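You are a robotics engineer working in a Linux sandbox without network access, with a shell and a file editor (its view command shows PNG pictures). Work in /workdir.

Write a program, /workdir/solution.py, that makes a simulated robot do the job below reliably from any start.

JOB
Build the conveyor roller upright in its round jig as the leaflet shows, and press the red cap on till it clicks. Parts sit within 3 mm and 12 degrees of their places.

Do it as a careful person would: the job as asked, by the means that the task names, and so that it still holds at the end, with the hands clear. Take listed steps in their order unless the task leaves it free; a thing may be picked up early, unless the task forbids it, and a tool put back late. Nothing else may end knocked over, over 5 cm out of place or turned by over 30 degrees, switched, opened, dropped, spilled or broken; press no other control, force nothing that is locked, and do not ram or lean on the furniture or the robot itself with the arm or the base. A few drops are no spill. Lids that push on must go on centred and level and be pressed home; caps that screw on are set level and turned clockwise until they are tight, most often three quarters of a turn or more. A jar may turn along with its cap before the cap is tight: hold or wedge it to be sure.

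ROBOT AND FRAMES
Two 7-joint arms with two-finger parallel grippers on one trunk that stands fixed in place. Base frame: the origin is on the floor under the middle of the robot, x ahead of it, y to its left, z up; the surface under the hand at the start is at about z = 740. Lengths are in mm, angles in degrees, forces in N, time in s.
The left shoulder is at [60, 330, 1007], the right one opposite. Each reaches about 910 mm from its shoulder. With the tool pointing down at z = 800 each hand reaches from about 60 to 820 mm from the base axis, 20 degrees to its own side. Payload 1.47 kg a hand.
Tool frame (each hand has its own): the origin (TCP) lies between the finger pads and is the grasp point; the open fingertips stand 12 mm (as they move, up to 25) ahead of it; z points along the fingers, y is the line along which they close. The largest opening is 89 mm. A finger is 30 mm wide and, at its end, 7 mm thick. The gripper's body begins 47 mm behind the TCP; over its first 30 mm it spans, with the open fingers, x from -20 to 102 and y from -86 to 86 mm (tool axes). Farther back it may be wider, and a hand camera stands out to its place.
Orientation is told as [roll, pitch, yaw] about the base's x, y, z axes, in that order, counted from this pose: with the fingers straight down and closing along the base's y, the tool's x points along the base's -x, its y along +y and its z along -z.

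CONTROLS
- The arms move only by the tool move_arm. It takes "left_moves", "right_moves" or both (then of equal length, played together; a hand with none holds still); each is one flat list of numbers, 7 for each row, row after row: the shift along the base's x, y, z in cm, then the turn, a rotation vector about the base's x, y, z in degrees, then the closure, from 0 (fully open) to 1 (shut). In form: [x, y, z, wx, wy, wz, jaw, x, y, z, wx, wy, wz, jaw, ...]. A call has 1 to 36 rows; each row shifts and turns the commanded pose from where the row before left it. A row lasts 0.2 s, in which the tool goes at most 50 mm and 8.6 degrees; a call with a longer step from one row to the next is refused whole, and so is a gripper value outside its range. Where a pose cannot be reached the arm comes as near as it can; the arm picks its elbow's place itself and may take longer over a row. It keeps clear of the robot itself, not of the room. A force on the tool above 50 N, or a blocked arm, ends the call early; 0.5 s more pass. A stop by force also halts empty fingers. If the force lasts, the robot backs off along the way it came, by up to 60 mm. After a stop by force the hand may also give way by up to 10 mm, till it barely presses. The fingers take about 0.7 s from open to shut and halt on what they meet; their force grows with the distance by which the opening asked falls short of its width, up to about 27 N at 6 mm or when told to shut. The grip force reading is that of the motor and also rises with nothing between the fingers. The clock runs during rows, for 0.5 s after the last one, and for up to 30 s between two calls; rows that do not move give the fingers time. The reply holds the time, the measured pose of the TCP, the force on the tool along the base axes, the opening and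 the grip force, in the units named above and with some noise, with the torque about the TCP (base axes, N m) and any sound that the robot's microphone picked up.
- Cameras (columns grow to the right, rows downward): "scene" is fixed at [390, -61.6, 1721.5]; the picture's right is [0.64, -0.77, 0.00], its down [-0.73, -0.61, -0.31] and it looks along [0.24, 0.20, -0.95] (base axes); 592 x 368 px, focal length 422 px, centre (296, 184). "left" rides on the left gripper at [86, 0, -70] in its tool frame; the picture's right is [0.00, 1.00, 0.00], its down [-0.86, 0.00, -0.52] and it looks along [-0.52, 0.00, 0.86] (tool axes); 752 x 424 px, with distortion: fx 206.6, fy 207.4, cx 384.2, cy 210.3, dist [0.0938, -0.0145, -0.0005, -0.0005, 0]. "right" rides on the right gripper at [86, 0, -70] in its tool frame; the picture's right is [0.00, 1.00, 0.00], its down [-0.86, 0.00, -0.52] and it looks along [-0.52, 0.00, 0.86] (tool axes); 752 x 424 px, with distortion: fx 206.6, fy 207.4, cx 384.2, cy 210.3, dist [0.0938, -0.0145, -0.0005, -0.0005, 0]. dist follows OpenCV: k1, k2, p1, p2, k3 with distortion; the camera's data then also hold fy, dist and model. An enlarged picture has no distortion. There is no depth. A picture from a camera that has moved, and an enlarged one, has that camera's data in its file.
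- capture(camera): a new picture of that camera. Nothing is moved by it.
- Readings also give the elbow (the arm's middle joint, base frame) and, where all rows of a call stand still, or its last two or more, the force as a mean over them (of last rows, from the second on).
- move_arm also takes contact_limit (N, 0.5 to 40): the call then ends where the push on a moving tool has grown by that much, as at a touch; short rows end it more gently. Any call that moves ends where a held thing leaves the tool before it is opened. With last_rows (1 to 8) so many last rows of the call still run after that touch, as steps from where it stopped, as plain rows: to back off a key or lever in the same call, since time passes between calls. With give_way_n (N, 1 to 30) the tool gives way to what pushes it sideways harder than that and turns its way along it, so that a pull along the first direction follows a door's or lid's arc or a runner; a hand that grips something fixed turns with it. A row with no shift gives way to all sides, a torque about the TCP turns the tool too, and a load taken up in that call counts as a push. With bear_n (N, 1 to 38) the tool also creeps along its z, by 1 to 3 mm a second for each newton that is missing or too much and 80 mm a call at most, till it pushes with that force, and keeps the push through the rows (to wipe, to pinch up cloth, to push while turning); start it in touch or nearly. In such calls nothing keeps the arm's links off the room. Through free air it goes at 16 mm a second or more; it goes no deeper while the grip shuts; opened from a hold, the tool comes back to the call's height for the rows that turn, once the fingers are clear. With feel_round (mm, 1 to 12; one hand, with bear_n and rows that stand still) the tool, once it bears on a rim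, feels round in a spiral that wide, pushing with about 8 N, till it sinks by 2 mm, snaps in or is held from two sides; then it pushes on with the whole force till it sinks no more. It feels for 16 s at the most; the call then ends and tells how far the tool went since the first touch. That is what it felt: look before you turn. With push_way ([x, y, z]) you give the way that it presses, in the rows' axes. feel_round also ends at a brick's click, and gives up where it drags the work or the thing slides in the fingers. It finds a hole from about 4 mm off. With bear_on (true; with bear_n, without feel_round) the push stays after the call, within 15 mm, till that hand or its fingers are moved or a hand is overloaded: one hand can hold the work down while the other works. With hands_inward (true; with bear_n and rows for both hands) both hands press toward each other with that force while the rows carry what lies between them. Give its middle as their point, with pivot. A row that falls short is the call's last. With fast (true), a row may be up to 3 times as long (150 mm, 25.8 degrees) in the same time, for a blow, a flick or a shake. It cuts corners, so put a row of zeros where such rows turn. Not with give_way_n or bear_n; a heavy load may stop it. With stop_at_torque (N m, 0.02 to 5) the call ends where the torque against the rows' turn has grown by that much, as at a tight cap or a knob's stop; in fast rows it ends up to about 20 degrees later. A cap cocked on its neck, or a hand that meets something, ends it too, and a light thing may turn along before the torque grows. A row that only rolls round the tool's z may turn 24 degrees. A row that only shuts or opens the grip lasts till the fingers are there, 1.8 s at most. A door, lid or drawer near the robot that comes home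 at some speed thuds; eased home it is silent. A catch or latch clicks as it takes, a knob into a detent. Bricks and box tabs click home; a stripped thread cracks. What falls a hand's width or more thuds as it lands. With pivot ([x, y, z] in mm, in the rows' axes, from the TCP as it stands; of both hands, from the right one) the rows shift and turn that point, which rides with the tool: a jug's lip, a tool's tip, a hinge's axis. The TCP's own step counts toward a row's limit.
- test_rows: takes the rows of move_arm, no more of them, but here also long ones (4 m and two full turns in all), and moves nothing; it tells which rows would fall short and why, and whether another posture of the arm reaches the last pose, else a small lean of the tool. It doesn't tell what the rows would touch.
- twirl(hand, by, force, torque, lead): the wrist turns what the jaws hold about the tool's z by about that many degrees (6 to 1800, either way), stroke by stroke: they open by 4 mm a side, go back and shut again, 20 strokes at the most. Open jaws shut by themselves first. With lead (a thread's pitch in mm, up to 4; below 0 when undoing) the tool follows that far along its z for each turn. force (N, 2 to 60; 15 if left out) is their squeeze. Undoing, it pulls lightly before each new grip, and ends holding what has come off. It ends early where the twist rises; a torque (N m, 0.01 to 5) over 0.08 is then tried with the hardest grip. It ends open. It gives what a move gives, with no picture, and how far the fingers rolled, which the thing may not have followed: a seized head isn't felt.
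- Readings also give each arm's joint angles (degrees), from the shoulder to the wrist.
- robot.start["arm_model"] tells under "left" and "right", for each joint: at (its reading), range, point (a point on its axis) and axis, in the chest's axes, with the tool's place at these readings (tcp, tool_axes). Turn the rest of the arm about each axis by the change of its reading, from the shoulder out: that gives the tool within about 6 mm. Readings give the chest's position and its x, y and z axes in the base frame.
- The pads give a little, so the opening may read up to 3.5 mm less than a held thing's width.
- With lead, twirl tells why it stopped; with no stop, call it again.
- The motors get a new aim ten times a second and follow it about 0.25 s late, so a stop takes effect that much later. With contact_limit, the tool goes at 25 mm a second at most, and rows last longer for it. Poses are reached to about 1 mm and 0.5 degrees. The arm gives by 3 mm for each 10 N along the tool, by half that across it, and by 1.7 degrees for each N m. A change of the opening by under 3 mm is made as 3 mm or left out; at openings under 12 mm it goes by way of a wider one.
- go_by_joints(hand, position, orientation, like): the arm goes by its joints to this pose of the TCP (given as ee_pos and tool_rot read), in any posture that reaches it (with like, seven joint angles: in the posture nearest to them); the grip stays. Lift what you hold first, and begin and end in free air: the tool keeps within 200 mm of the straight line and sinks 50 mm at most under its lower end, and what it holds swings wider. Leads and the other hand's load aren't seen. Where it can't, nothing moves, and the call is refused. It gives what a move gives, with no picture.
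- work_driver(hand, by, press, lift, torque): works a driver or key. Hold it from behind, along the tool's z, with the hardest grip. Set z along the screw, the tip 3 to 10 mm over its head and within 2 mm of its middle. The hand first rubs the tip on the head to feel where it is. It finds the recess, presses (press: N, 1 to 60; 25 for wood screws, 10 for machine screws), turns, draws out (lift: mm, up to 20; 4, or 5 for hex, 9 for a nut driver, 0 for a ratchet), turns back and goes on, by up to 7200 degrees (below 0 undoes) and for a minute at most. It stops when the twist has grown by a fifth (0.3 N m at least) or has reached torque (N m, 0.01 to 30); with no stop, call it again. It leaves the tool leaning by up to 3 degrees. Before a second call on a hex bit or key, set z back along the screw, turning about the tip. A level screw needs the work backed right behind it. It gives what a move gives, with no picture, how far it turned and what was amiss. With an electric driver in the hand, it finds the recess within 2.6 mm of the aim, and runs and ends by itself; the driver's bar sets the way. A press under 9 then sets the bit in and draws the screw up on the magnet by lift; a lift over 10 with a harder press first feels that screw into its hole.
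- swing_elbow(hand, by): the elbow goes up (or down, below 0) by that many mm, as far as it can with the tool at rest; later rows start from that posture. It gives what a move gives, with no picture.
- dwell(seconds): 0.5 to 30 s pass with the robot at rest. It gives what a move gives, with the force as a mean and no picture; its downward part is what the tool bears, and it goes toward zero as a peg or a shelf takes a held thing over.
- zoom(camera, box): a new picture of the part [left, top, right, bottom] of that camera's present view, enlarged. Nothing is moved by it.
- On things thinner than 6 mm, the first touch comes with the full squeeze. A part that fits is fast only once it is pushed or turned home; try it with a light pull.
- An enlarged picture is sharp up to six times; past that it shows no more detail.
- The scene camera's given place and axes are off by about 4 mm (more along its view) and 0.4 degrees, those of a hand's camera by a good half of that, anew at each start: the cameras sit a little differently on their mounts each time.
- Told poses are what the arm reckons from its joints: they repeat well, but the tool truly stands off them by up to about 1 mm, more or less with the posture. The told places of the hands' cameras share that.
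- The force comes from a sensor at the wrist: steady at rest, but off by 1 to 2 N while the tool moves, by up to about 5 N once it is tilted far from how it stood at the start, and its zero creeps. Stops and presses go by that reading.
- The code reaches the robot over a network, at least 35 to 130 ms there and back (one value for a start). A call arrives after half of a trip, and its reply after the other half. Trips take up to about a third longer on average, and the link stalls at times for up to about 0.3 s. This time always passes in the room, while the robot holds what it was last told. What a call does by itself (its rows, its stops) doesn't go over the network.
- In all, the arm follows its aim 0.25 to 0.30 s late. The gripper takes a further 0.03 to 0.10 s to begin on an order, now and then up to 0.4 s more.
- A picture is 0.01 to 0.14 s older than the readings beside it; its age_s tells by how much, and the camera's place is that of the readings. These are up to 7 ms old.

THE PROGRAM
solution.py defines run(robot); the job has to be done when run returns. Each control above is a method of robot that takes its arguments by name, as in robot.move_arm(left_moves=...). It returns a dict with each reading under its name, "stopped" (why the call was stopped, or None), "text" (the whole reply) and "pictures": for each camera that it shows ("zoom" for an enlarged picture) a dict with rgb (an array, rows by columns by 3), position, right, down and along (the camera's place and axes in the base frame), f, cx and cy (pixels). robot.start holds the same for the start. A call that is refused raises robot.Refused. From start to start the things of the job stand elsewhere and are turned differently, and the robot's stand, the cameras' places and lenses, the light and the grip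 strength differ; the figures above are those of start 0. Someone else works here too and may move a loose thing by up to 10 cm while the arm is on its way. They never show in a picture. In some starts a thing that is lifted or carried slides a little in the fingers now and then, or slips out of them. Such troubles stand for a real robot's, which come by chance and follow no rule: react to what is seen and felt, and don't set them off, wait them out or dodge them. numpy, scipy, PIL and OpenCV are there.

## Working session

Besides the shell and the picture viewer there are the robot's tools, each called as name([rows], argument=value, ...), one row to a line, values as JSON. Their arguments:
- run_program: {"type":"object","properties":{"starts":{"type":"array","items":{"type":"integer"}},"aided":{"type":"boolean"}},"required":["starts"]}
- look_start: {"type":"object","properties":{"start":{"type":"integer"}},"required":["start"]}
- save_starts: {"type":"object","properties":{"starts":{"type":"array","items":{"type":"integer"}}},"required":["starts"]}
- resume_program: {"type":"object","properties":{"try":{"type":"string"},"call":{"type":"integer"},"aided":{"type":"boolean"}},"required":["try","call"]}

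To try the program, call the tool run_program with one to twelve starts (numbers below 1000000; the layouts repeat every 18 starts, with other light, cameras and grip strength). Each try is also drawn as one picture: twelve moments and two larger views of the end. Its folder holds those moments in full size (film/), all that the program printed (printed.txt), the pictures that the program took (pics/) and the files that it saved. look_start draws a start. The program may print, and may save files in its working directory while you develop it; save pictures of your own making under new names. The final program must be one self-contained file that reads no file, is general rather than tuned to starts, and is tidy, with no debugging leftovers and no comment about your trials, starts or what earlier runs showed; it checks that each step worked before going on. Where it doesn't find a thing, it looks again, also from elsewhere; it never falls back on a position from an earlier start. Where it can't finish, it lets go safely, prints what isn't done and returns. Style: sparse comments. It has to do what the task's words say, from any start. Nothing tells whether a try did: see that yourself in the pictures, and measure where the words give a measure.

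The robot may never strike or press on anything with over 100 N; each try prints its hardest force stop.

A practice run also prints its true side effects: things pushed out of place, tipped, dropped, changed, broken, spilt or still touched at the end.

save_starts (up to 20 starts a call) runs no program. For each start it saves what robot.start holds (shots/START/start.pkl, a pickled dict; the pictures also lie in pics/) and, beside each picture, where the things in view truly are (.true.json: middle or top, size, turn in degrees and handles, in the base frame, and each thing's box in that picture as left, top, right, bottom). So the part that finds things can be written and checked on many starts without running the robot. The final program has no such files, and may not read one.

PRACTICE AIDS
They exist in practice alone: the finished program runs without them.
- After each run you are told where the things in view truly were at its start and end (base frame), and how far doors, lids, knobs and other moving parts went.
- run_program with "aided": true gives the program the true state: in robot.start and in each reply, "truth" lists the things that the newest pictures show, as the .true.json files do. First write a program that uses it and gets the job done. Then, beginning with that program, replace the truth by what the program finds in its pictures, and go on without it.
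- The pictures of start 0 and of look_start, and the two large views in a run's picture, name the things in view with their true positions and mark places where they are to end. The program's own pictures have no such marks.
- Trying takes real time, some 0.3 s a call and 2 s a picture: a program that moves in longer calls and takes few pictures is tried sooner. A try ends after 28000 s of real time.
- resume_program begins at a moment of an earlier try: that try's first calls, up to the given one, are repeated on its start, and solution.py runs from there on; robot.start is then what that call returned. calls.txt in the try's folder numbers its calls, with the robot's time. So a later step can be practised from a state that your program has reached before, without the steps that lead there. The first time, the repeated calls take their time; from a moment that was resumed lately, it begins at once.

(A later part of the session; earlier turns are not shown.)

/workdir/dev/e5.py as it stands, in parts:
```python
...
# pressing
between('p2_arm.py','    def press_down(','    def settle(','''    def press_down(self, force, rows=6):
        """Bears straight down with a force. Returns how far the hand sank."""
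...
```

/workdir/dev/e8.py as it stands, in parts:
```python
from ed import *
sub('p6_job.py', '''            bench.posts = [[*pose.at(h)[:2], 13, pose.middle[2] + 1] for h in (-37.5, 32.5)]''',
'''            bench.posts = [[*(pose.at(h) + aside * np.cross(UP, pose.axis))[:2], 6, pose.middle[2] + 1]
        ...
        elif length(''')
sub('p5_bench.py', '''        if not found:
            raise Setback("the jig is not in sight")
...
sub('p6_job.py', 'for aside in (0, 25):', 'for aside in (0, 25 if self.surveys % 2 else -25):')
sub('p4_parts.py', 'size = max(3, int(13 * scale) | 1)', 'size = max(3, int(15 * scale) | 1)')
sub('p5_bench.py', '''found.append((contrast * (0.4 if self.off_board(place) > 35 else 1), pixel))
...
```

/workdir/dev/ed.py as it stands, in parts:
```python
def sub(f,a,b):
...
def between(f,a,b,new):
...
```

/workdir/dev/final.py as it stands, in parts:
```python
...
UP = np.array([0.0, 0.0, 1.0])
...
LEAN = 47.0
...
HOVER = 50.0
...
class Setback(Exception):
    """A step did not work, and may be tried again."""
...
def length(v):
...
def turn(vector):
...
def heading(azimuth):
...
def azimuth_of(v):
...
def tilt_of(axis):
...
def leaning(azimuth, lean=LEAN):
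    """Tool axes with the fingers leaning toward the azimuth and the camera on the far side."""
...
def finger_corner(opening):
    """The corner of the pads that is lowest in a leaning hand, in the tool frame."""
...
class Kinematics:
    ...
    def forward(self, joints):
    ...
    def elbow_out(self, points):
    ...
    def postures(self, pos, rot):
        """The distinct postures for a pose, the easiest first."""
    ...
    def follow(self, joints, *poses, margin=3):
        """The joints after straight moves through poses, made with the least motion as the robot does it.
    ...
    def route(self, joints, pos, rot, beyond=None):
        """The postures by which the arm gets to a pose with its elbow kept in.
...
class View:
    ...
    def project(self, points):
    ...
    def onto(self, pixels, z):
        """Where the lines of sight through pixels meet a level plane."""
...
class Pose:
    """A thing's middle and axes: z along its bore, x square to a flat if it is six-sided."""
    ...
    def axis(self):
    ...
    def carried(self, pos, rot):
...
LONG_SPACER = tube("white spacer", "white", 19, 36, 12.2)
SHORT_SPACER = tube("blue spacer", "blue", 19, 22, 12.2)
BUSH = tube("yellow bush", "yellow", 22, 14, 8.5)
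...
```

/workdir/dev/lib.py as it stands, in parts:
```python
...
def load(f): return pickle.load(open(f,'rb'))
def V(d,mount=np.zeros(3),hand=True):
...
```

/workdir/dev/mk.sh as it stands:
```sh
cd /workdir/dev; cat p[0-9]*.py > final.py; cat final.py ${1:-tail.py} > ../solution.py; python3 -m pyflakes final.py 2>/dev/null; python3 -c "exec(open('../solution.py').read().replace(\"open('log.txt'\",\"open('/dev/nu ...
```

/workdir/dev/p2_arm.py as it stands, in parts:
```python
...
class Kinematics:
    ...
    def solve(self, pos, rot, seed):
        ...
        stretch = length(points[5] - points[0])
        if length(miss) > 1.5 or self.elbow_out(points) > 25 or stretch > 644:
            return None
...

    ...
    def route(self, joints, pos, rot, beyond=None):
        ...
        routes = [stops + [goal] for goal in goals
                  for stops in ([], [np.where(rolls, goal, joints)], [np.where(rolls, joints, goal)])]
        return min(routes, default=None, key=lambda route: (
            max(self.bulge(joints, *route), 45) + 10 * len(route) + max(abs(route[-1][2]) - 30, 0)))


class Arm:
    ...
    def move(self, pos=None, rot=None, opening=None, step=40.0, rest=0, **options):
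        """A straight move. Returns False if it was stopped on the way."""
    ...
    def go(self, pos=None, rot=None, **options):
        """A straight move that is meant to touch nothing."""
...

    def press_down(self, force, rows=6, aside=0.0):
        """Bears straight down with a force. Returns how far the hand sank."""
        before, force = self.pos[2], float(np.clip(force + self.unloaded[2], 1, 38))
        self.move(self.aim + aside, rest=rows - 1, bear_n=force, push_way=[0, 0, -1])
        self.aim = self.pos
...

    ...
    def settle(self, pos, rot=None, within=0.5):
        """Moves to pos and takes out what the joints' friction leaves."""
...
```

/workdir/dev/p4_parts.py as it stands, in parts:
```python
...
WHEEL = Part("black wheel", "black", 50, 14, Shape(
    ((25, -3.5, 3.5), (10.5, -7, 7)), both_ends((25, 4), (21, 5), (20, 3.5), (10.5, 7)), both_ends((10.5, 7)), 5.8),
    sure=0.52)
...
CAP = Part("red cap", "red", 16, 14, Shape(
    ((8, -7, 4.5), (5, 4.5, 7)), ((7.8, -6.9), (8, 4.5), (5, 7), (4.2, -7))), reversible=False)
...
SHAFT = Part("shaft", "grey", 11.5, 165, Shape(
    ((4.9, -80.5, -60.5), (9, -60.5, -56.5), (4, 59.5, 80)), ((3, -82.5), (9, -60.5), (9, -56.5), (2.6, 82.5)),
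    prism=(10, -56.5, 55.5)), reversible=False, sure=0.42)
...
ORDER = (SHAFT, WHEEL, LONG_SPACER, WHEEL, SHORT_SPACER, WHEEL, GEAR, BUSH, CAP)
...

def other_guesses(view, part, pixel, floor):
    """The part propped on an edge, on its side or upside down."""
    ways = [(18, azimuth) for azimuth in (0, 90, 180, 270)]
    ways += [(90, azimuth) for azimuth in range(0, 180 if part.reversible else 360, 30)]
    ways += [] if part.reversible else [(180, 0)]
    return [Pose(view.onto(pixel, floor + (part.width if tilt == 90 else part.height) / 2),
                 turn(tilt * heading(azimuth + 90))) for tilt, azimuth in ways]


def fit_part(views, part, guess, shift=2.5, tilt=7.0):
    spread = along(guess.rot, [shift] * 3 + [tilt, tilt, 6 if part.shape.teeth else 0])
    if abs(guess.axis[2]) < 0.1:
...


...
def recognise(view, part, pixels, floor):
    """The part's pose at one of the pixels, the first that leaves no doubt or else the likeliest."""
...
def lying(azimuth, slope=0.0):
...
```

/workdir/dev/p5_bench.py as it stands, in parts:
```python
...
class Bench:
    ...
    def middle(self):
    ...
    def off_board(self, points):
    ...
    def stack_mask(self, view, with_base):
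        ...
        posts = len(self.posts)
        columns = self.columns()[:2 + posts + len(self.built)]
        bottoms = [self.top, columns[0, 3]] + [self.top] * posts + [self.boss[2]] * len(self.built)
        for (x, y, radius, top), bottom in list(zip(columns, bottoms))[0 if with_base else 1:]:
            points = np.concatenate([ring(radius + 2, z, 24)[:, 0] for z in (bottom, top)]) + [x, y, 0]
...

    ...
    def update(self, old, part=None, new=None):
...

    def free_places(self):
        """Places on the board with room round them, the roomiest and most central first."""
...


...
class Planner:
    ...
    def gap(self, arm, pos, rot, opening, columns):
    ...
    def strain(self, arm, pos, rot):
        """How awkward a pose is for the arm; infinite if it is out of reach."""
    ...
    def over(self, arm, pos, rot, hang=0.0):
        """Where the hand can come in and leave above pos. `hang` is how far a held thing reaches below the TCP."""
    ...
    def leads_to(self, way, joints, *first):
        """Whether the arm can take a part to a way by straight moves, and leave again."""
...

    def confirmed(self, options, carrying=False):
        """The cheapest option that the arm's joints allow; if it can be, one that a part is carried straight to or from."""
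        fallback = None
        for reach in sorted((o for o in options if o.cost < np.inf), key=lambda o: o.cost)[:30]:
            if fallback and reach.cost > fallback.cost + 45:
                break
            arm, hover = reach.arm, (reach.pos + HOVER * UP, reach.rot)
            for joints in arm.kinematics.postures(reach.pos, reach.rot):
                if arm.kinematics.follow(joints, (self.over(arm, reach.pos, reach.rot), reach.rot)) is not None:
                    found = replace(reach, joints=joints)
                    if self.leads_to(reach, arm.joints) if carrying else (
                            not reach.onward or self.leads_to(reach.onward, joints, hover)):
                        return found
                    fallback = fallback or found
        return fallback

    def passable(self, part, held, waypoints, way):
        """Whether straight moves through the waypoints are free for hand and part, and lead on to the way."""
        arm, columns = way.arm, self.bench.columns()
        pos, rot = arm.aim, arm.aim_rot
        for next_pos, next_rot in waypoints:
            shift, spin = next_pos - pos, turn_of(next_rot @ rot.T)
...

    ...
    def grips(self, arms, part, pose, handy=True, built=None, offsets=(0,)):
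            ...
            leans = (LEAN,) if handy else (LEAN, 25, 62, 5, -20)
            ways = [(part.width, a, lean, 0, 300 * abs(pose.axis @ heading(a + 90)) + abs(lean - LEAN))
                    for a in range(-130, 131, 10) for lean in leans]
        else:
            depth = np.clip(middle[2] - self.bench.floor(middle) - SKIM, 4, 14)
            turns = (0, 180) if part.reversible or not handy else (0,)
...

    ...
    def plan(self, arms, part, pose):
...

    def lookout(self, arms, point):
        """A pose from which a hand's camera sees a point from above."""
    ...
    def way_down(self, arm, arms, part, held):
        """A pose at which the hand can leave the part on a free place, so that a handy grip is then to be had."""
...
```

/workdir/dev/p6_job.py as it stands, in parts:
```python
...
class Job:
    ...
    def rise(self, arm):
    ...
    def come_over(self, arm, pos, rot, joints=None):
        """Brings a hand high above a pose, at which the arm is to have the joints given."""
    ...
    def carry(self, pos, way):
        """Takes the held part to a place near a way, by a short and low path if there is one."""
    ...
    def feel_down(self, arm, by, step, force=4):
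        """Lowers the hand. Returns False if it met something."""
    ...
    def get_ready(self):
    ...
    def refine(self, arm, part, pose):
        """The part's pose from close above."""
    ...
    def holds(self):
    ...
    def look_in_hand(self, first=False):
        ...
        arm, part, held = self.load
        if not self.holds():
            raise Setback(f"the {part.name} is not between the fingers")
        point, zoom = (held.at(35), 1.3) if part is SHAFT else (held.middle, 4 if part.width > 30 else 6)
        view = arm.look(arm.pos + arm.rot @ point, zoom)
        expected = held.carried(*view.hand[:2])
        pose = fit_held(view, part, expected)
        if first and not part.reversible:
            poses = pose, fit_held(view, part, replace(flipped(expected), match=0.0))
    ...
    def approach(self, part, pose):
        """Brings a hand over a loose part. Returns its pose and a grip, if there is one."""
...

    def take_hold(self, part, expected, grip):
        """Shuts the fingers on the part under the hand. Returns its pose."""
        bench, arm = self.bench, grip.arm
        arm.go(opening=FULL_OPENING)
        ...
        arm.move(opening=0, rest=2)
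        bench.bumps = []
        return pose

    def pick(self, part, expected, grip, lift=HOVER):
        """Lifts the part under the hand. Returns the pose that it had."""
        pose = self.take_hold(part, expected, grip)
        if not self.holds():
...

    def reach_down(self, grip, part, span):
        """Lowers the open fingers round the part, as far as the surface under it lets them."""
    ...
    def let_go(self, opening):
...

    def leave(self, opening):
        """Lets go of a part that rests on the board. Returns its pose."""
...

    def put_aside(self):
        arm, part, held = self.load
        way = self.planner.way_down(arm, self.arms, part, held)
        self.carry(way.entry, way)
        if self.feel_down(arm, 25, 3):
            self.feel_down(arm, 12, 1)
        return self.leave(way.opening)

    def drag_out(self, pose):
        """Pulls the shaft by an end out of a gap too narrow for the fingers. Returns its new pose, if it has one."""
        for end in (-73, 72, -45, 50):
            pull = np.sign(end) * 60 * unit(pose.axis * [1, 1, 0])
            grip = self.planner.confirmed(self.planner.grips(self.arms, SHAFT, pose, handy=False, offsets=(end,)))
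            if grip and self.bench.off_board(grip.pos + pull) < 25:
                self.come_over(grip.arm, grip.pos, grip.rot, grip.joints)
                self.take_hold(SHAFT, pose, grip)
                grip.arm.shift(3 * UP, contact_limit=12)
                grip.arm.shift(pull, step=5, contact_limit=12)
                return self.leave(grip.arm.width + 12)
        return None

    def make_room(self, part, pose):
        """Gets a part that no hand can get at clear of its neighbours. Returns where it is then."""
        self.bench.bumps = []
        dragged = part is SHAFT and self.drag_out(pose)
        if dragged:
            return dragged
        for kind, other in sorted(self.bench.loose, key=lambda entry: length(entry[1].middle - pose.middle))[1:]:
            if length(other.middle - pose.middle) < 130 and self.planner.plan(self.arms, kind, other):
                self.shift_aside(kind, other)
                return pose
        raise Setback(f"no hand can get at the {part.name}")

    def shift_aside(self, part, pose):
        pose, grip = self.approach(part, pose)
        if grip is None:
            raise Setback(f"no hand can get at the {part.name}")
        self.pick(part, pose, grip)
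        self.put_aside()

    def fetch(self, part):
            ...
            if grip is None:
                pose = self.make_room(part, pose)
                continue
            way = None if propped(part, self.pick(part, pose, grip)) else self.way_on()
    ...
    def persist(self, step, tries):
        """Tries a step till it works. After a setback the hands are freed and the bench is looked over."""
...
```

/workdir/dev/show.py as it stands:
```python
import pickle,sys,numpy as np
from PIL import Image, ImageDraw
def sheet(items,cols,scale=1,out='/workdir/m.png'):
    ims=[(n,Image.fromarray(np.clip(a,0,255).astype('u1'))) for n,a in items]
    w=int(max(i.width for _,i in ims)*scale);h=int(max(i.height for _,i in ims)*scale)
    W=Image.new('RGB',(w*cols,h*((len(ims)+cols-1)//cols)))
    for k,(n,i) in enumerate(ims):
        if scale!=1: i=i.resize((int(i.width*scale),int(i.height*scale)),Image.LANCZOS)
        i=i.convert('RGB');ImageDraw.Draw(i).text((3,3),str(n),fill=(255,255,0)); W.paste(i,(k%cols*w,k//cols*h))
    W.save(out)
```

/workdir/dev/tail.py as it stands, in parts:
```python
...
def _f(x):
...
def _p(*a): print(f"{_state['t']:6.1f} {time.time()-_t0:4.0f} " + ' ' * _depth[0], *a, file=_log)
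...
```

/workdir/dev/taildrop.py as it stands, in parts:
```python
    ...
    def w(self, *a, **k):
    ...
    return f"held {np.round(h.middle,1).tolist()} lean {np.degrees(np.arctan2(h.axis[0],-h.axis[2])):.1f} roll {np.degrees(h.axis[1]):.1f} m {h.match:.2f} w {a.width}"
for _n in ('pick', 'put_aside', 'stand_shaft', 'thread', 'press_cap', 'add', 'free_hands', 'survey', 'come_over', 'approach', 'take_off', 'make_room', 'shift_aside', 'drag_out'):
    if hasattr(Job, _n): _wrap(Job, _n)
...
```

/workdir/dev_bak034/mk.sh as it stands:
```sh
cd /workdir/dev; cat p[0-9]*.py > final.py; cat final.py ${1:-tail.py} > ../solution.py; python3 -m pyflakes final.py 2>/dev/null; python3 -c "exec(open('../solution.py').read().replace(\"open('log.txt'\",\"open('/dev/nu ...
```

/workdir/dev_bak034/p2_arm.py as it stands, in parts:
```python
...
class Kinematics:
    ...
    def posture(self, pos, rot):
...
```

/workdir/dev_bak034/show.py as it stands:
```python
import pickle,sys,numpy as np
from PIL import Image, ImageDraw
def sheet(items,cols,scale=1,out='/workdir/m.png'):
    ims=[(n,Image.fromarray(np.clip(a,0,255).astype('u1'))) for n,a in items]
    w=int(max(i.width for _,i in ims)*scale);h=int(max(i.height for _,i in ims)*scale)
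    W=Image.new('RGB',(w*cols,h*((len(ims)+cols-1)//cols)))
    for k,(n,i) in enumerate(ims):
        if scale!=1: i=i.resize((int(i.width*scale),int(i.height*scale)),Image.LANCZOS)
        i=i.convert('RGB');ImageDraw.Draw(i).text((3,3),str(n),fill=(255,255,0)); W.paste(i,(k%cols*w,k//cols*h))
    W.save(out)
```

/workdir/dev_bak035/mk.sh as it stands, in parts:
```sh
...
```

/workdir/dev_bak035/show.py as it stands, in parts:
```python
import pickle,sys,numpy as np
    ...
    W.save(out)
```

View /workdir/dev/o.png

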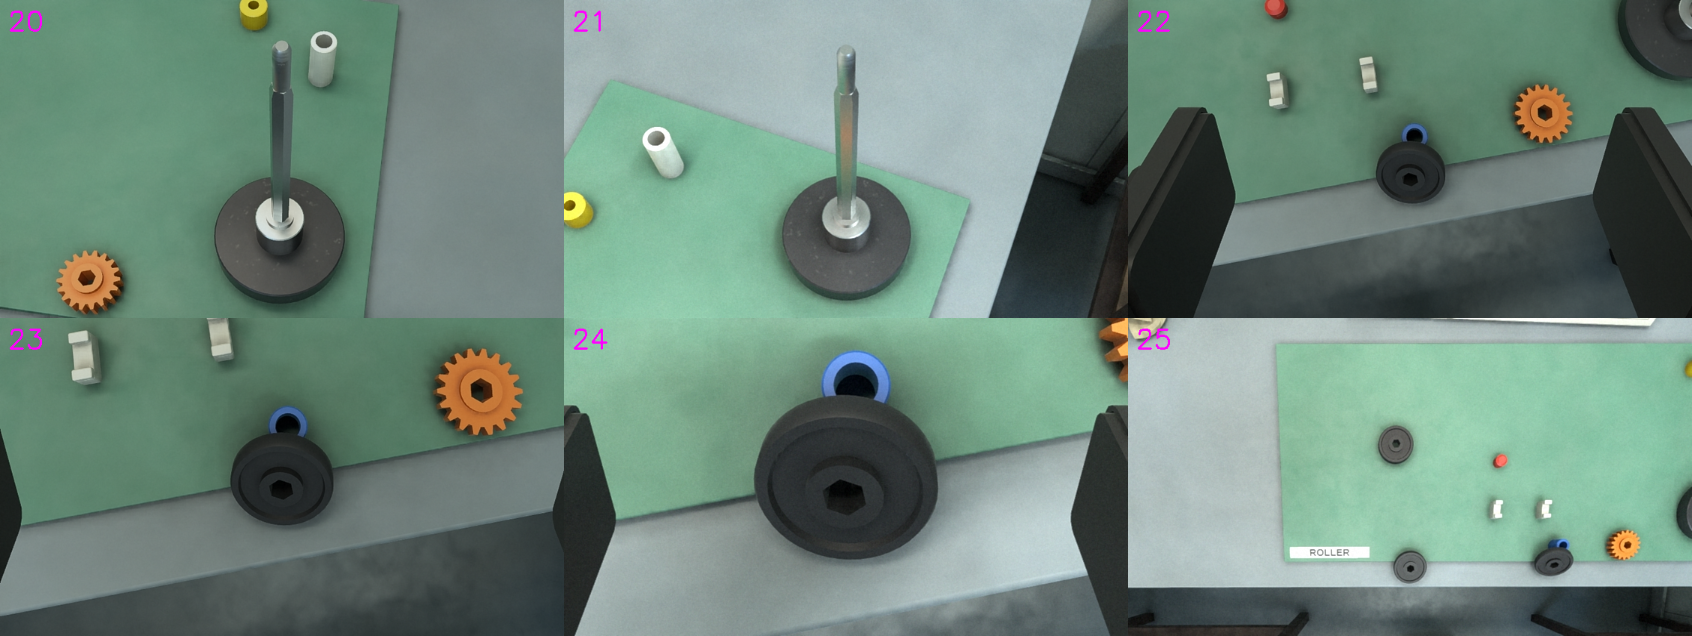

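```bash
cd /workdir/dev && grep -v -P '^\t' ../runs/036_start114/log.txt | awk '$1>575 && $1<700' | sed 's/Pose//; s/  */ /g' | cut -c1-165 | head -50; grep -v -P '^\t' ../runs/036_start115/log.txt | awk '$1>395 && $1<423' | sed 's/Pose//; s/  */ /g' | cut -c1-165 | head -20; python3 -c "
import pickle; s=pickle.load(open('/workdir/shots/0/start.pkl','rb')); print(s['arm_model']['right']['range'])"
```

```text
 585.6 688 slide_down -> True foot 891.1 seat 891.5
 588.3 692 come_over left [494.2, 130.0, 1011.4] R
 595.7 697 measure_jig -> ([663.9, 51.7, 767.0] tilt 0.0@0 spin 0.0 m 0.51) v63
 595.7 698 inspect -> ([664.4, 51.5, 897.5] tilt 0.6@-47 spin 59.0 m 0.46) 
 595.7 698 add yellow bush False
 595.7 698 approach yellow bush ([495.1, -168.8, 753.5] tilt 8.3@31 spin 59.7 m 0.79)
 595.7 699 plan -> Reach(right [487.0, -169.0, 776.0] az 360 lean 47 cost 29) 
 595.7 699 come_over right [487.4, -168.8, 775.7] R [41.7, 29.9, -2.8, 153.3, 36.3, -48.7, 4.2]
 603.5 705 locate -> ([495.6, -169.3, 753.5] tilt 0.0@-44 spin 0.0 m 0.86) 
 603.5 706 plan -> Reach(right [488.0, -169.0, 776.0] az 360 lean 47 cost 14) 
 603.5 706 come_over right [487.9, -169.3, 775.7] R [130.1, 102.5, -69.5, 147.9, 134.0, 46.7, -28.1]
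 603.5 706 refused go_by_joints it found no way there; nothing moved [ 488. -169. 1012.] [ 123. 93. -115. 147. 91. 64. -28.]
 611.5 713 refused go_by_joints it found no way there; nothing moved [ 488. -169. 1012.] [ 123. 93. -115. 147. 91. 64. -28.]
 619.5 719 refused go_by_joints it found no way there; nothing moved [ 495. -188. 1011.] [ 121. 87. -115. 145. 87. 61. -28.]
 619.5 719 refused go_by_joints it found no way there; nothing moved [ 491. -179. 1011.] [ 122. 90. -115. 146. 89. 62. -28.]
 619.5 719 refused go_by_joints it found no way there; nothing moved [ 488. -169. 1012.] [ 123. 93. -115. 147. 91. 64. -28.]
 620.6 720 #358 right [497.6, -196.9, 1011.8] F [-1.3, -0.4, 0.4] w 88.4 None right hand out of reach, approached as far as the arm can: row 1 (row 1: the arm would 
 620.6 720 come_over !! Setback('the right arm finds no way to [ 488. -169. 1012.]') 
 620.6 720 free_hands
 620.6 720 survey
 620.6 720 come_over left [442.8, 239.2, 1117.8] R
 620.6 720 refused go_by_joints it found no way there; nothing moved [-101. -269. 1012.] [ -0. 83. 8. 145. 6. 58. 3.]
 628.8 727 come_over right [442.8, -260.8, 1117.8] R
 633.4 732 take_stock -> board [471.6, -359.4] [775.3, 337.6] 746.5
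 633.4 732 add yellow bush True
 633.4 732 come_over right [505.9, -48.1, 1011.4] R
 637.7 736 measure_jig -> ([665.6, 53.8, 767.0] tilt 0.0@0 spin 0.0 m 0.51) v67
 637.7 736 come_over right [480.2, 29.9, 1011.4] R
 642.4 740 measure_jig -> ([665.6, 53.8, 767.0] tilt 0.0@0 spin 0.0 m 0.51) v68
 642.4 740 approach yellow bush ([495.5, -167.2, 753.2] tilt 7.0@-90 spin 60.0 m 0.79)
 642.4 741 plan -> Reach(left [494.0, -160.0, 776.0] az 280 lean 47 cost 27) 
 642.4 741 come_over left [494.1, -159.7, 775.7] R [37.5, 53.7, -9.2, 90.0, -87.1, -38.9, 54.7]
 651.0 748 locate -> ([494.5, -168.0, 753.5] tilt 0.0@-92 spin 0.0 m 0.87) 
 651.0 748 plan -> Reach(right [487.0, -168.0, 776.0] az 360 lean 47 cost 13) 
 651.0 748 come_over right [486.8, -168.0, 775.7] R [131.2, 104.0, -69.3, 148.2, 133.8, 47.7, -26.5]
 655.1 752 refused go_by_joints it found no way there; nothing moved [-160. -277. 1012.] [ -0. 95. 8. 147. 6. 65. 4.]
 655.1 752 refused go_by_joints it found no way there; nothing moved [ 487. -168. 1012.] [ 123. 95. -115. 147. 92. 65. -28.]
 656.8 753 ELBOW go_by_joints right [-49.2, -424.1, 1266.9] [32.6, -38.1, -22.7, 146.4, 21.2, 69.1, 7.4]
 658.1 754 ELBOW go_by_joints right [-27.1, -384.1, 1286.9] [22.5, -29.5, -18.1, 140.2, 23.6, 91.6, 26.1]
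 662.4 757 refused go_by_joints it found no way there; nothing moved [ 487. -168. 1012.] [ 123. 95. -115. 147. 92. 65. -28.]
 670.8 763 refused go_by_joints it found no way there; nothing moved [ 474. -179. 1012.] [ 121. 87. -118. 145. 82. 69. -23.]
 670.8 763 refused go_by_joints it found no way there; nothing moved [ 481. -173. 1012.] [ 122. 91. -117. 146. 87. 67. -26.]
 670.8 763 refused go_by_joints it found no way there; nothing moved [ 487. -168. 1012.] [ 123. 95. -115. 147. 92. 65. -28.]
 672.7 764 approach -> [([494.5, -168.0, 753.5] tilt 0.0@-92 spin 0.0 m 0.87), Reach(right [487.0, -168.0, 776.0] az 360 lean 47 cost 13)] 
 672.7 764 pick yellow bush ([494.5, -168.0, 753.5] tilt 0.0@-92 spin 0.0 m 0.87) Reach(right [487.0, -168.0, 776.0] az 360 lean 47 cost 13)
 675.9 767 refine -> ([495.4, -168.4, 753.5] tilt 0.0@92 spin 0.0 m 0.88) 
 690.1 784 pick -> ([495.4, -168.4, 753.5] tilt 0.0@92 spin 0.0 m 0.88) 
 690.1 785 look_in_hand -> view71 held [-9.9, -0.1, 20.8] lean 47.1 roll 0.0 m 0.85 w 21.6
 690.1 785 way_on -> Reach(right [657.0, 54.0, 936.0] az 360 lean 47 cost 7) 
 690.1 785 thread Reach(right [657.0, 54.0, 936.0] az 360 lean 47 cost 7)
 398.6 496 slide_down -> True foot 855.5 seat 855.2
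 401.2 498 come_over right [507.6, -144.4, 1011.1] R
 408.5 503 measure_jig -> ([680.3, -72.8, 766.7] tilt 0.0@0 spin 0.0 m 0.57) v40
 408.5 503 inspect -> ([679.8, -71.9, 867.3] tilt 0.2@68 spin 52.2 m 0.72) 
 408.5 503 add black wheel False
 408.5 503 approach black wheel ([628.8, 308.9, 753.3] tilt 4.4@68 spin 59.9 m 0.42)
 408.5 503 plan -> Reach(left [626.0, 304.0, 774.0] az 60 lean 47 cost 53) 
 408.5 503 come_over left [625.7, 303.6, 774.2] R [21.0, 33.9, -6.2, 112.4, -69.1, 45.5, 132.4]
 415.2 508 locate -> ([626.0, 310.8, 753.2] tilt 0.0@87 spin 59.5 m 0.68) 
 415.2 508 plan -> Reach(left [620.0, 311.0, 774.0] az 360 lean 47 cost 37) 
 415.2 508 come_over left [619.8, 310.8, 774.1] R [4.2, 34.8, -0.8, 138.3, 3.5, -40.1, 0.1]
 418.5 510 approach -> [([626.0, 310.8, 753.2] tilt 0.0@87 spin 59.5 m 0.68), Reach(left [620.0, 311.0, 774.0] az 360 lean 47 cost 37)] 
 418.5 510 pick black wheel ([626.0, 310.8, 753.2] tilt 0.0@87 spin 59.5 m 0.68) Reach(left [620.0, 311.0, 774.0] az 360 lean 47 cost 37)
 422.1 512 ELBOW move_arm left [210.0, 387.8, 1258.0] [-30.6, 23.5, 29.6, 122.2, -151.0, 11.5, 140.9]
 422.1 513 refine -> ([626.7, 309.8, 753.2] tilt 0.0@-154 spin 57.1 m 0.73) 
[[-175.0, 175.0], [-116.0, 118.0], [-175.0, 175.0], [-3.0, 181.0], [-175.0, 175.0], [-95.0, 178.0], [-175.0, 175.0]]
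```

```bash
cd /workdir/dev && grep -h -E ' come_over .* R \[' ../runs/03[56]_*/log.txt | sed 's/.* R //' > /tmp/j.txt; cat > t_sing.py <<'EOF'
from lib import *
J=np.array([eval(l) for l in open('/tmp/j.txt')]); print(len(J),'j2',np.percentile(J[:,1],[0,1,50,99,100]),'|j3|',np.percentile(abs(J[:,2]),[50,90,98,100]))
class R: start=load('/workdir/shots/0/start.pkl')
job=Job(R); arm=job.arms[0]; k=arm.kinematics
beyond=np.array([4.2, 34.8, -0.8, 138.3, 3.5, -40.1, 0.1]); pos,rot=k.forward(beyond)[:2]
top=np.r_[pos[:2],1011]
cur=k.follow(np.array([21.0, 33.9, -6.2, 112.4, -69.1, 45.5, 132.4]),(np.array([625.7,303.6,1011]),leaning(60))); print('cur',cur)
print('up',k.follow(beyond,(top,rot))); print('postures',*k.postures(top,rot),sep='\n'); r=k.route(cur,top,rot,beyond); print('route',r)
for d in (-10,-5,-2,0,2,5,10):
    j=k.follow(r[-1]+np.array([0,0,0,0,d,0,-d]),(top,rot)); 
    e=k.follow(j,(pos,rot)); print(d,j,e, e is not None and k.elbow_out(k.forward(e)[2]))
EOF
python3 t_sing.py; grep -n -A12 -E '^\s*[0-9]+.*go_by_joints' ../runs/036_start115/calls.txt | awk '/41[5-9]\.|42[0-3]\./' | cut -c1-260 | head
```

```text
212 j2 [-25.9  -23.47  35.8   66.09 104.  ] |j3| [ 2.7  12.4  40.38 69.5 ]
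cur [ 20.37   9.65  -2.69 108.64 -53.13  62.43 104.12]
up [  2.83  -5.    -3.08 138.06 -16.72  -0.09  16.39]
postures
[ -9.58  -5.16  10.47 138.42  -8.31  -0.36   9.59]
route [array([  2.83,  -5.  ,  -3.08, 138.06, -16.72,  -0.09,  16.39])]
-10 [  6.6   -4.99  -7.15 137.92 -19.04   0.03  18.25] [ 42.93  48.26 -49.38 135.58 -27.67 -45.77  49.62] -135.26551160580794
-5 [  4.78  -4.99  -5.19 137.99 -17.93  -0.03  17.36] [ 42.01  47.41 -48.12 135.77 -26.85 -45.34  48.01] -131.2240413656089
-2 [  3.62  -5.    -3.94 138.03 -17.22  -0.07  16.79] [ 41.33  46.82 -47.21 135.9  -26.25 -45.04  46.86] -128.3208661260024
0 [  2.83  -5.    -3.08 138.06 -16.72  -0.09  16.39] [ 40.84  46.4  -46.54 135.99 -25.8  -44.83  46.02] -126.21861921451199
2 [  2.02  -5.    -2.21 138.09 -16.21  -0.11  15.98] [ 40.29  45.95 -45.81 136.09 -25.32 -44.61  45.11] -123.94909683675763
5 [  0.78  -5.01  -0.86 138.13 -15.43  -0.14  15.34] [ 39.39  45.26 -44.62 136.24 -24.52 -44.26  43.65] -120.29340980138778
10 [ -1.33  -5.03   1.43 138.2  -14.07  -0.2   14.25] [ 37.6   43.96 -42.25 136.53 -22.94 -43.63  40.81] -113.21201698584656
237-237 415.2 s move_arm
238-238 415.3 s zoom
239:239 418.5 s go_by_joints
240-240 419.4 s move_arm
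241-241 422.1 s move_arm
242-242 422.2 s zoom
243-243 423.8 s move_arm
```

```bash
cd /workdir/dev && cat > e9.py <<'EOF'
from ed import *
f='p2_arm.py'
sub(f,"self.elbow_out(points) > 25 or stretch > 644:","self.elbow_out(points) > 25 or stretch > 644 or abs(joints[2]) > 48:")
sub(f,'''                  for stops in ([], [np.where(rolls, goal, joints)], [np.where(rolls, joints, goal)])]
''','''                  for stops in ([], [np.where(rolls, goal, joints)], [np.where(rolls, joints, goal)])
                  if all(self.forward(stop)[0][0] > 250 for stop in stops)]
''')
f='p4_parts.py'
between(f,'def other_guesses(','def fit_part(','''def other_guesses(view, part, pixel, floor):
    """The part propped on an edge, on its side or upside down."""
    ways = [(18, azimuth) for azimuth in range(0, 360, 90)]
    ways += [(90, azimuth) for azimuth in range(0, 180 if part.reversible else 360, 30)]
    ways += list(product((36, 58), range(0, 360, 45))) if part.six_sided else []
    ways += [] if part.reversible else [(180, 0)]
    rots = [turn(tilt * heading(azimuth + 90)) for tilt, azimuth in ways]
    return [Pose(view.onto(pixel, floor - part.rims(Pose(np.zeros(3), rot))[:, 2].min()), rot) for rot in rots]


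''')
f='p5_bench.py'
between(f,'    def confirmed(','    def passable(','''    def confirmed(self, options, carrying=False):
        """The cheapest option that the arm's joints allow. Preferred are those that a part is carried straight
        to or from, and those from which the arm rises and comes back in the same posture."""
        best, least = None, np.inf
        for reach in sorted(options, key=lambda option: option.cost)[:30]:
            if reach.cost >= least:
                break
            arm, body = reach.arm, reach.arm.kinematics
            for joints in body.postures(reach.pos, reach.rot):
                risen = body.follow(joints, (self.over(arm, reach.pos, reach.rot), reach.rot))
                if risen is None or reach.cost >= least:
                    continue
                back = body.follow(risen, (reach.pos, reach.rot))
                straight = self.leads_to(reach, arm.joints) if carrying else (
                    not reach.onward or self.leads_to(reach.onward, joints, (reach.pos + HOVER * UP, reach.rot)))
                cost = reach.cost + 45 * (not straight) + 60 * (back is None or np.abs(back - joints).max() > 25)
                if cost < least:
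                    best, least = replace(reach, joints=joints), cost
        return best

''')
sub(f,'''            ways = [(part.width, a, lean, 0, 300 * abs(pose.axis @ heading(a + 90)) + abs(lean - LEAN))
                    for a in range(-130, 131, 10) for lean in leans]
''','''            ways = [(part.width, a, lean, 0, 300 * abs(pose.axis @ heading(a + 90))
                     + abs(lean + np.degrees(pose.axis @ heading(a)) - LEAN))
                    for a in range(-130, 131, 10) for lean in leans]
''')
sub(f,'''    def lookout(''','''    def drag(self, arms, part, pose):
        """A pose of the shut fingers on a part's top, and the shift by which they can draw it into the open."""
        bench, columns = self.bench, self.bench.columns(pose)
        rims = part.rims(pose)
        ways = azimuth_of(pose.axis) + np.array([0, 180]) if part is SHAFT else range(0, 360, 20)

        def room(shift):
            return bench.room(rims + shift, columns).min()

        shifts = [(1.5 * room(shift) + 3 * room(shift / 4) - 3 * max(bench.off_board(pose.middle + shift) + 25, 0), shift)
                  for shift in ((35 + part.height / 5) * heading(way) for way in ways)]
        top = pose.middle + (part.width / 2 if part is SHAFT else rims[:, 2].max() - pose.middle[2]) * UP
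        for _, shift in sorted(shifts, key=lambda merit: -merit[0])[:3]:
            options = []
            for arm, azimuth, lean in product(arms, range(-130, 131, 10), (LEAN, 30, 60)):
                rot = leaning(azimuth, lean)
                pos = top - rot @ finger_corner(0)
                option = self.reach(arm, pos, rot, -7, columns, abs(lean - LEAN))
                if option.cost < np.inf and self.gap(arm, pos + shift, rot, 0, columns) > 1:
                    options.append(replace(option, cost=option.cost + self.strain(arm, pos + shift, rot)))
            way = self.confirmed(options)
            if way and bench.off_board(pose.middle + shift) < max(bench.off_board(pose.middle), 0):
                return way, shift
        return None, None

    def lookout(''')
sub(f,'''        columns = self.columns()
        room = (np.linalg.norm(places[:, None, :2] - columns[:, :2], axis=2) - columns[:, 2]).min(1)
''','''        room = self.room(places, self.columns())
''')
sub(f,'''    def free_places(self):''','''    @staticmethod
    def room(points, columns):
        return (np.linalg.norm(points[:, None, :2] - columns[:, :2], axis=2) - columns[:, 2]).min(1)

    def free_places(self):''')
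f='p6_job.py'
between(f,"    def leave(","    def shift_aside(",'''    def put_aside(self):
        arm, part, held = self.load
        way = self.planner.way_down(arm, self.arms, part, held)
        self.carry(way.entry, way)
        if self.feel_down(arm, 25, 3):
            self.feel_down(arm, 12, 1)
        self.let_go(way.opening)
        pose = held.carried(arm.pos, arm.rot)
        standing = abs(pose.axis[2]) > 0.7
        pose.middle[2] = self.bench.top + (part.height if standing else part.width) / 2
        pose.rot = pose.rot if standing else lying(azimuth_of(pose.axis))
        self.bench.update(None, part, pose)
        self.rise(arm)
        return pose

    def drag(self, part, pose):
        """Draws a part into the open with a fingertip on its top. Returns False if there is no way to."""
        way, shift = self.planner.drag(self.arms, part, pose)
        if way is None:
            return False
        arm = way.arm
        self.come_over(arm, way.pos, way.rot, way.joints)
        arm.go(way.pos + HOVER * UP, way.rot, step=30, rest=2)
        off = (self.refine(arm, part, pose).middle - pose.middle) * [1, 1, 0]
        arm.go(opening=0, rest=1)
        arm.settle(way.pos + off + 15 * UP)
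        self.feel_down(arm, 28, 1, 3)
        arm.press_down(5, 3, aside=shift, step=3)
        arm.shift(20 * UP, step=5)
        pose.middle = pose.middle + shift
        return True

    def make_room(self, part, pose):
        """Gets a part that no hand can get at clear of its neighbours, or them clear of it."""
        self.bench.bumps = []
        for within in (55, 130):
            for kind, other in sorted(self.bench.loose, key=lambda entry: length(entry[1].middle - pose.middle))[1:]:
                if length(other.middle - pose.middle) < within and self.planner.plan(self.arms, kind, other):
                    return self.shift_aside(kind, other)
            if self.drag(part, pose):
                return None
        raise Setback(f"no hand can get at the {part.name}")

''')
sub(f,"                pose = self.make_room(part, pose)\n","                self.make_room(part, pose)\n")
sub(f,'''    def take_hold(self, part, expected, grip):
        """Shuts the fingers on the part under the hand. Returns its pose."""
''','''    def pick(self, part, expected, grip, lift=HOVER):
        """Takes the part from under the hand. Returns the pose that it had."""
''')
between(f,'''        bench.bumps = []
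        return pose
''',"    def reach_down(",'''        if not self.holds():
            raise Setback(f"the fingers missed the {part.name}")
        bench.bumps = []
        arm.go(arm.aim + lift * UP, step=12, rest=2)
        return pose

''')
f='p2_arm.py'
sub(f,"    def press_down(self, force, rows=6, aside=0.0):","    def press_down(self, force, rows=6, aside=0.0, step=40.0):")
sub(f,"self.move(self.aim + aside, rest=rows - 1,","self.move(self.aim + aside, step=step, rest=rows - 1,")
EOF
python3 e9.py; sed -i "s/'drag_out')/'drag')/" tail.py taildrop.py tailshaft.py; sh mk.sh tail.py; cat > t_drag.py <<'EOF'
from lib import *
class R: start=load('/workdir/shots/0/start.pkl')
job=Job(R); b=job.bench
b.low=np.array([475.,-360]); b.high=np.array([775.,340]); b.jig=Pose(np.array([679,67,766.5])); b.tip=Pose(np.array([679,67,930.]))
b.built=list(ORDER[:8])
for az in range(0,360,45):
  for part,rot,z in ((CAP,np.eye(3),753),(CAP,lying(az+90),754),(CAP,lying(az),754)):
    p=Pose(np.r_[(b.jig.middle+53.5*heading(az))[:2],z],rot); b.loose=[(part,p)]
    t=time.time(); g=job.planner.plan(job.arms,part,p); w,s=job.planner.drag(job.arms,part,p)
    print(az,round(tilt_of(p.axis)),'grip',g and round(g.cost),'drag',w and (w.arm.side,round(w.cost),round(azimuth_of(w.rot[:,2])),round(azimuth_of(s))),'%.1fs'%(time.time()-t))
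vs=load('/workdir/runs/036_start112/views.pkl')
v=V(vs[23]); t=time.time(); p=recognise(v,WHEEL,[v.project(np.array([575,-14,756.]))],746); print(p.middle,tilt_of(p.axis),p.match,time.time()-t)
v=V(vs[22]); t=time.time(); p=recognise(v,WHEEL,[v.project(np.array([575,-14,756.]))],746); print(p.middle,tilt_of(p.axis),p.match,time.time()-t)
EOF
python3 t_drag.py
```

```text
0 0 grip None drag None 1.6s
0 90 grip None drag None 0.8s
0 90 grip None drag None 0.8s
45 0 grip None drag ('left', 221, -90, 40) 1.3s
45 90 grip None drag ('left', 219, -90, 40) 0.4s
45 90 grip None drag ('left', 219, -90, 40) 0.4s
90 0 grip None drag ('left', 109, -50, 80) 1.5s
90 90 grip None drag ('left', 105, -50, 80) 0.4s
90 90 grip None drag ('left', 105, -50, 80) 0.4s
135 0 grip None drag ('left', 79, -50, 140) 1.8s
135 90 grip None drag ('left', 69, -50, 140) 0.5s
135 90 grip None drag ('left', 69, -50, 140) 0.5s
180 0 grip None drag ('left', 48, 0, 180) 2.1s
180 90 grip None drag ('left', 38, 0, 180) 0.6s
180 90 grip None drag ('left', 38, 0, 180) 0.6s
225 0 grip None drag ('right', 74, 60, -140) 2.1s
225 90 grip None drag ('right', 64, 60, -140) 0.6s
225 90 grip None drag ('right', 64, 60, -140) 0.5s
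270 0 grip None drag ('right', 82, 60, -100) 1.8s
270 90 grip None drag ('right', 77, 60, -100) 0.5s
270 90 grip None drag ('right', 77, 60, -100) 0.5s
315 0 grip None drag ('right', 232, 90, -40) 1.2s
315 90 grip None drag ('right', 230, 90, -40) 0.4s
315 90 grip None drag ('right', 230, 90, -40) 0.4s
[575.28 -14.41 762.9 ] 41.250269278632864 0.592174003531932 9.571331024169922
[575.26 -14.44 763.6 ] 41.46132538318691 0.581438304763058 9.354889154434204
```

```bash
cd /workdir/dev && sed -i 's/key=lambda merit: -merit\[0\])\[:3\]:/key=lambda merit: -merit[0])[:9]:/' p5_bench.py && cat > t_drag.py <<'EOF'
from lib import *
class R: start=load('/workdir/shots/0/start.pkl')
job=Job(R); b=job.bench
b.low=np.array([525.,-360]); b.high=np.array([825.,340]); b.jig=Pose(np.array([679,47,766.5])); b.tip=Pose(np.array([679,47,930.]))
b.built=list(ORDER[:8])
for part,rot,z in ((CAP,lambda az:np.eye(3),753),(CAP,lambda az:lying(40),754)):
  for r in (53.5,58,63,70,85,105):
    row=[]
    for az in range(0,360,30):
        p=Pose(np.r_[(b.jig.middle+r*heading(az))[:2],z],rot(az)); b.loose=[(part,p)]
        g=job.planner.plan(job.arms,part,p); w,s=(None,None) if g else job.planner.drag(job.arms,part,p)
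        row.append('g%3d'%g.cost if g else 'd%3d'%w.cost if w else ' -- ')
    print(r,*row,flush=True)
EOF
python3 t_drag.py
```

```text
53.5  --  d294 d154 d104 d 77 d 53 d 48 d 54 d 82 d 86 d135  -- 
58 d253 d119 d 80 g122 g 86 g 86 g 58 g 86 g 75 g113 d 86 d100
63 d245 d112 g172 g109 g 73 g 76 g 46 g 75 g 61 g 99 g169 d 93
70 d239 d105 g140 g 83 g 46 g 56 g 32 g 53 g 48 g 72 g142 d 86
85 d145 g 60 g 37 g 33 g 21 g 10 g  8 g 12 g 18 g 27 g 36 g 51
105 g 56 g 23 g 27 g  6 g 10 g  8 g  5 g 12 g  6 g 12 g 22 g 26
53.5  --  d294 d154 d100 d 67 d 51 d 38 d 49 d 72 d 81 d135  -- 
58 d252 d119 d 76 d 72 d 50 d 40 d 27 d 45 d 40 d 60 d 79 d100
63 d245 d112 d 61 d 59 d 35 g234 d 12 g118 g135 d 53 d 64 d 93
70 d230 d 97 d 51 g125 g121 g130 g100 g129 g174 g179 d 47 d 78
85 d145 d 61 g102 g 73 g 98 g 95 g 77 g 87 g 92 g108 g153 d 44
105 g169 g 95 g 96 g 71 g 73 g 77 g117 g 87 g 92 g141 g107 g126
```

```bash
cd /workdir/dev && cp tail.py tailnear.py && cat >> tailnear.py <<'EOF'
def _build(self):
    self.persist(lambda again: self.get_ready(), 3)
    def step(part):
        pose = next(p for k, p in self.bench.loose if k is part)
        for _ in range(2):
            pose, _g = self.approach(part, pose)
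            before = pose.middle.copy()
            _state['verbose'] = True
            self.drag(part, pose)
            _state['verbose'] = False
            _p('DRAGGED', part.name, 'from', _f(before), 'to', _f(pose.middle))
        self.approach(part, pose)
    for part in (CAP, BUSH, SHORT_SPACER, LONG_SPACER):
        try: self.persist(lambda again: step(part), 1)
        except GiveUp: pass
    pose = next(p for k, p in self.bench.loose if k is SHAFT)
    pose, grip = self.approach(SHAFT, pose); self.pick(SHAFT, pose, grip); self.put_aside(); step(SHAFT)
Job.build = _build
EOF
sh mk.sh tailnear.py
```

```text
(no output)
```

run_program(starts=[129,131], aided=true)

```text
start 129: the program ran to its end; ended at 510 s after 235 calls; force stops 0; side effects: none; picture: runs/037_start129/film.png
truly, at the start (base frame, mm): round roller jig middle [698.0, 46.0, 766.0], turned -179.0 degrees; six-sided roller shaft middle [600.0, -11.0, 767.0], turned -94.0 degrees; black conveyor wheel middle [654.0, 166.0, 753.0], turned 178.0 degrees; long white spacer middle [701.0, -33.0, 764.0], turned 54.0 degrees; black conveyor wheel middle [564.0, 247.0, 753.0], turned -144.0 degrees; short blue spacer middle [792.0, -255.0, 757.0], turned 101.0 degrees; black conveyor wheel middle [687.0, 290.0, 753.0], turned 142.0 degrees; orange drive gear middle [570.0, -207.0, 754.0], turned -12.0 degrees; yellow bearing bush middle [577.0, -309.0, 753.0], turned 37.0 degrees; red retaining cap middle [781.0, -130.0, 753.0], turned 57.0 degrees; roller kit board middle [675.0, -10.0, 754.0], turned -90.0 degrees; blue resist-coated plate middle [222.0, 610.0, 1052.0], turned -90.0 degrees
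truly, at the end (base frame, mm): round roller jig middle [698.0, 46.0, 766.0], turned -179.0 degrees; six-sided roller shaft middle [568.0, 102.0, 753.0], turned 82.0 degrees; black conveyor wheel middle [654.0, 166.0, 753.0], turned 178.0 degrees; long white spacer middle [696.0, -54.0, 756.0], turned 25.0 degrees; black conveyor wheel middle [564.0, 247.0, 753.0], turned -144.0 degrees; short blue spacer middle [798.0, -281.0, 756.0], turned -63.0 degrees; black conveyor wheel middle [687.0, 290.0, 753.0], turned 142.0 degrees; orange drive gear middle [570.0, -207.0, 754.0], turned -12.0 degrees; yellow bearing bush middle [578.0, -309.0, 753.0], turned 37.0 degrees; red retaining cap middle [794.0, -125.0, 754.0], turned 119.0 degrees; plate cassette middle [140.0, 610.0, 979.0], turned -90.0 degrees

start 131: the program ran to its end; ended at 483 s after 237 calls; force stops 0; side effects: none; picture: runs/037_start131/film.png
truly, at the start (base frame, mm): round roller jig middle [650.0, 49.0, 766.0], turned 96.0 degrees; six-sided roller shaft middle [550.0, -10.0, 767.0], turned -95.0 degrees; black conveyor wheel middle [487.0, 180.0, 753.0], turned 52.0 degrees; long white spacer middle [512.0, -106.0, 764.0], turned -169.0 degrees; black conveyor wheel middle [614.0, 185.0, 753.0], turned -13.0 degrees; short blue spacer middle [714.0, -145.0, 757.0], turned 63.0 degrees; black conveyor wheel middle [621.0, 276.0, 753.0], turned 139.0 degrees; orange drive gear middle [607.0, -299.0, 754.0], turned 164.0 degrees; yellow bearing bush middle [746.0, -43.0, 753.0], turned -58.0 degrees; red retaining cap middle [549.0, -216.0, 753.0], turned 50.0 degrees; roller kit board middle [625.0, -10.0, 754.0], turned -90.0 degrees
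truly, at the end (base frame, mm): round roller jig middle [650.0, 49.0, 766.0], turned 96.0 degrees; six-sided roller shaft middle [565.0, -30.0, 753.0], turned 133.0 degrees; black conveyor wheel middle [487.0, 180.0, 753.0], turned 52.0 degrees; long white spacer middle [506.0, -123.0, 756.0], turned 177.0 degrees; black conveyor wheel middle [614.0, 185.0, 753.0], turned -13.0 degrees; short blue spacer middle [717.0, -164.0, 755.0], turned -19.0 degrees; black conveyor wheel middle [621.0, 276.0, 753.0], turned 139.0 degrees; orange drive gear middle [607.0, -299.0, 754.0], turned 164.0 degrees; yellow bearing bush middle [748.0, -43.0, 753.0], turned -58.0 degrees; red retaining cap middle [549.0, -217.0, 753.0], turned 44.0 degrees
```

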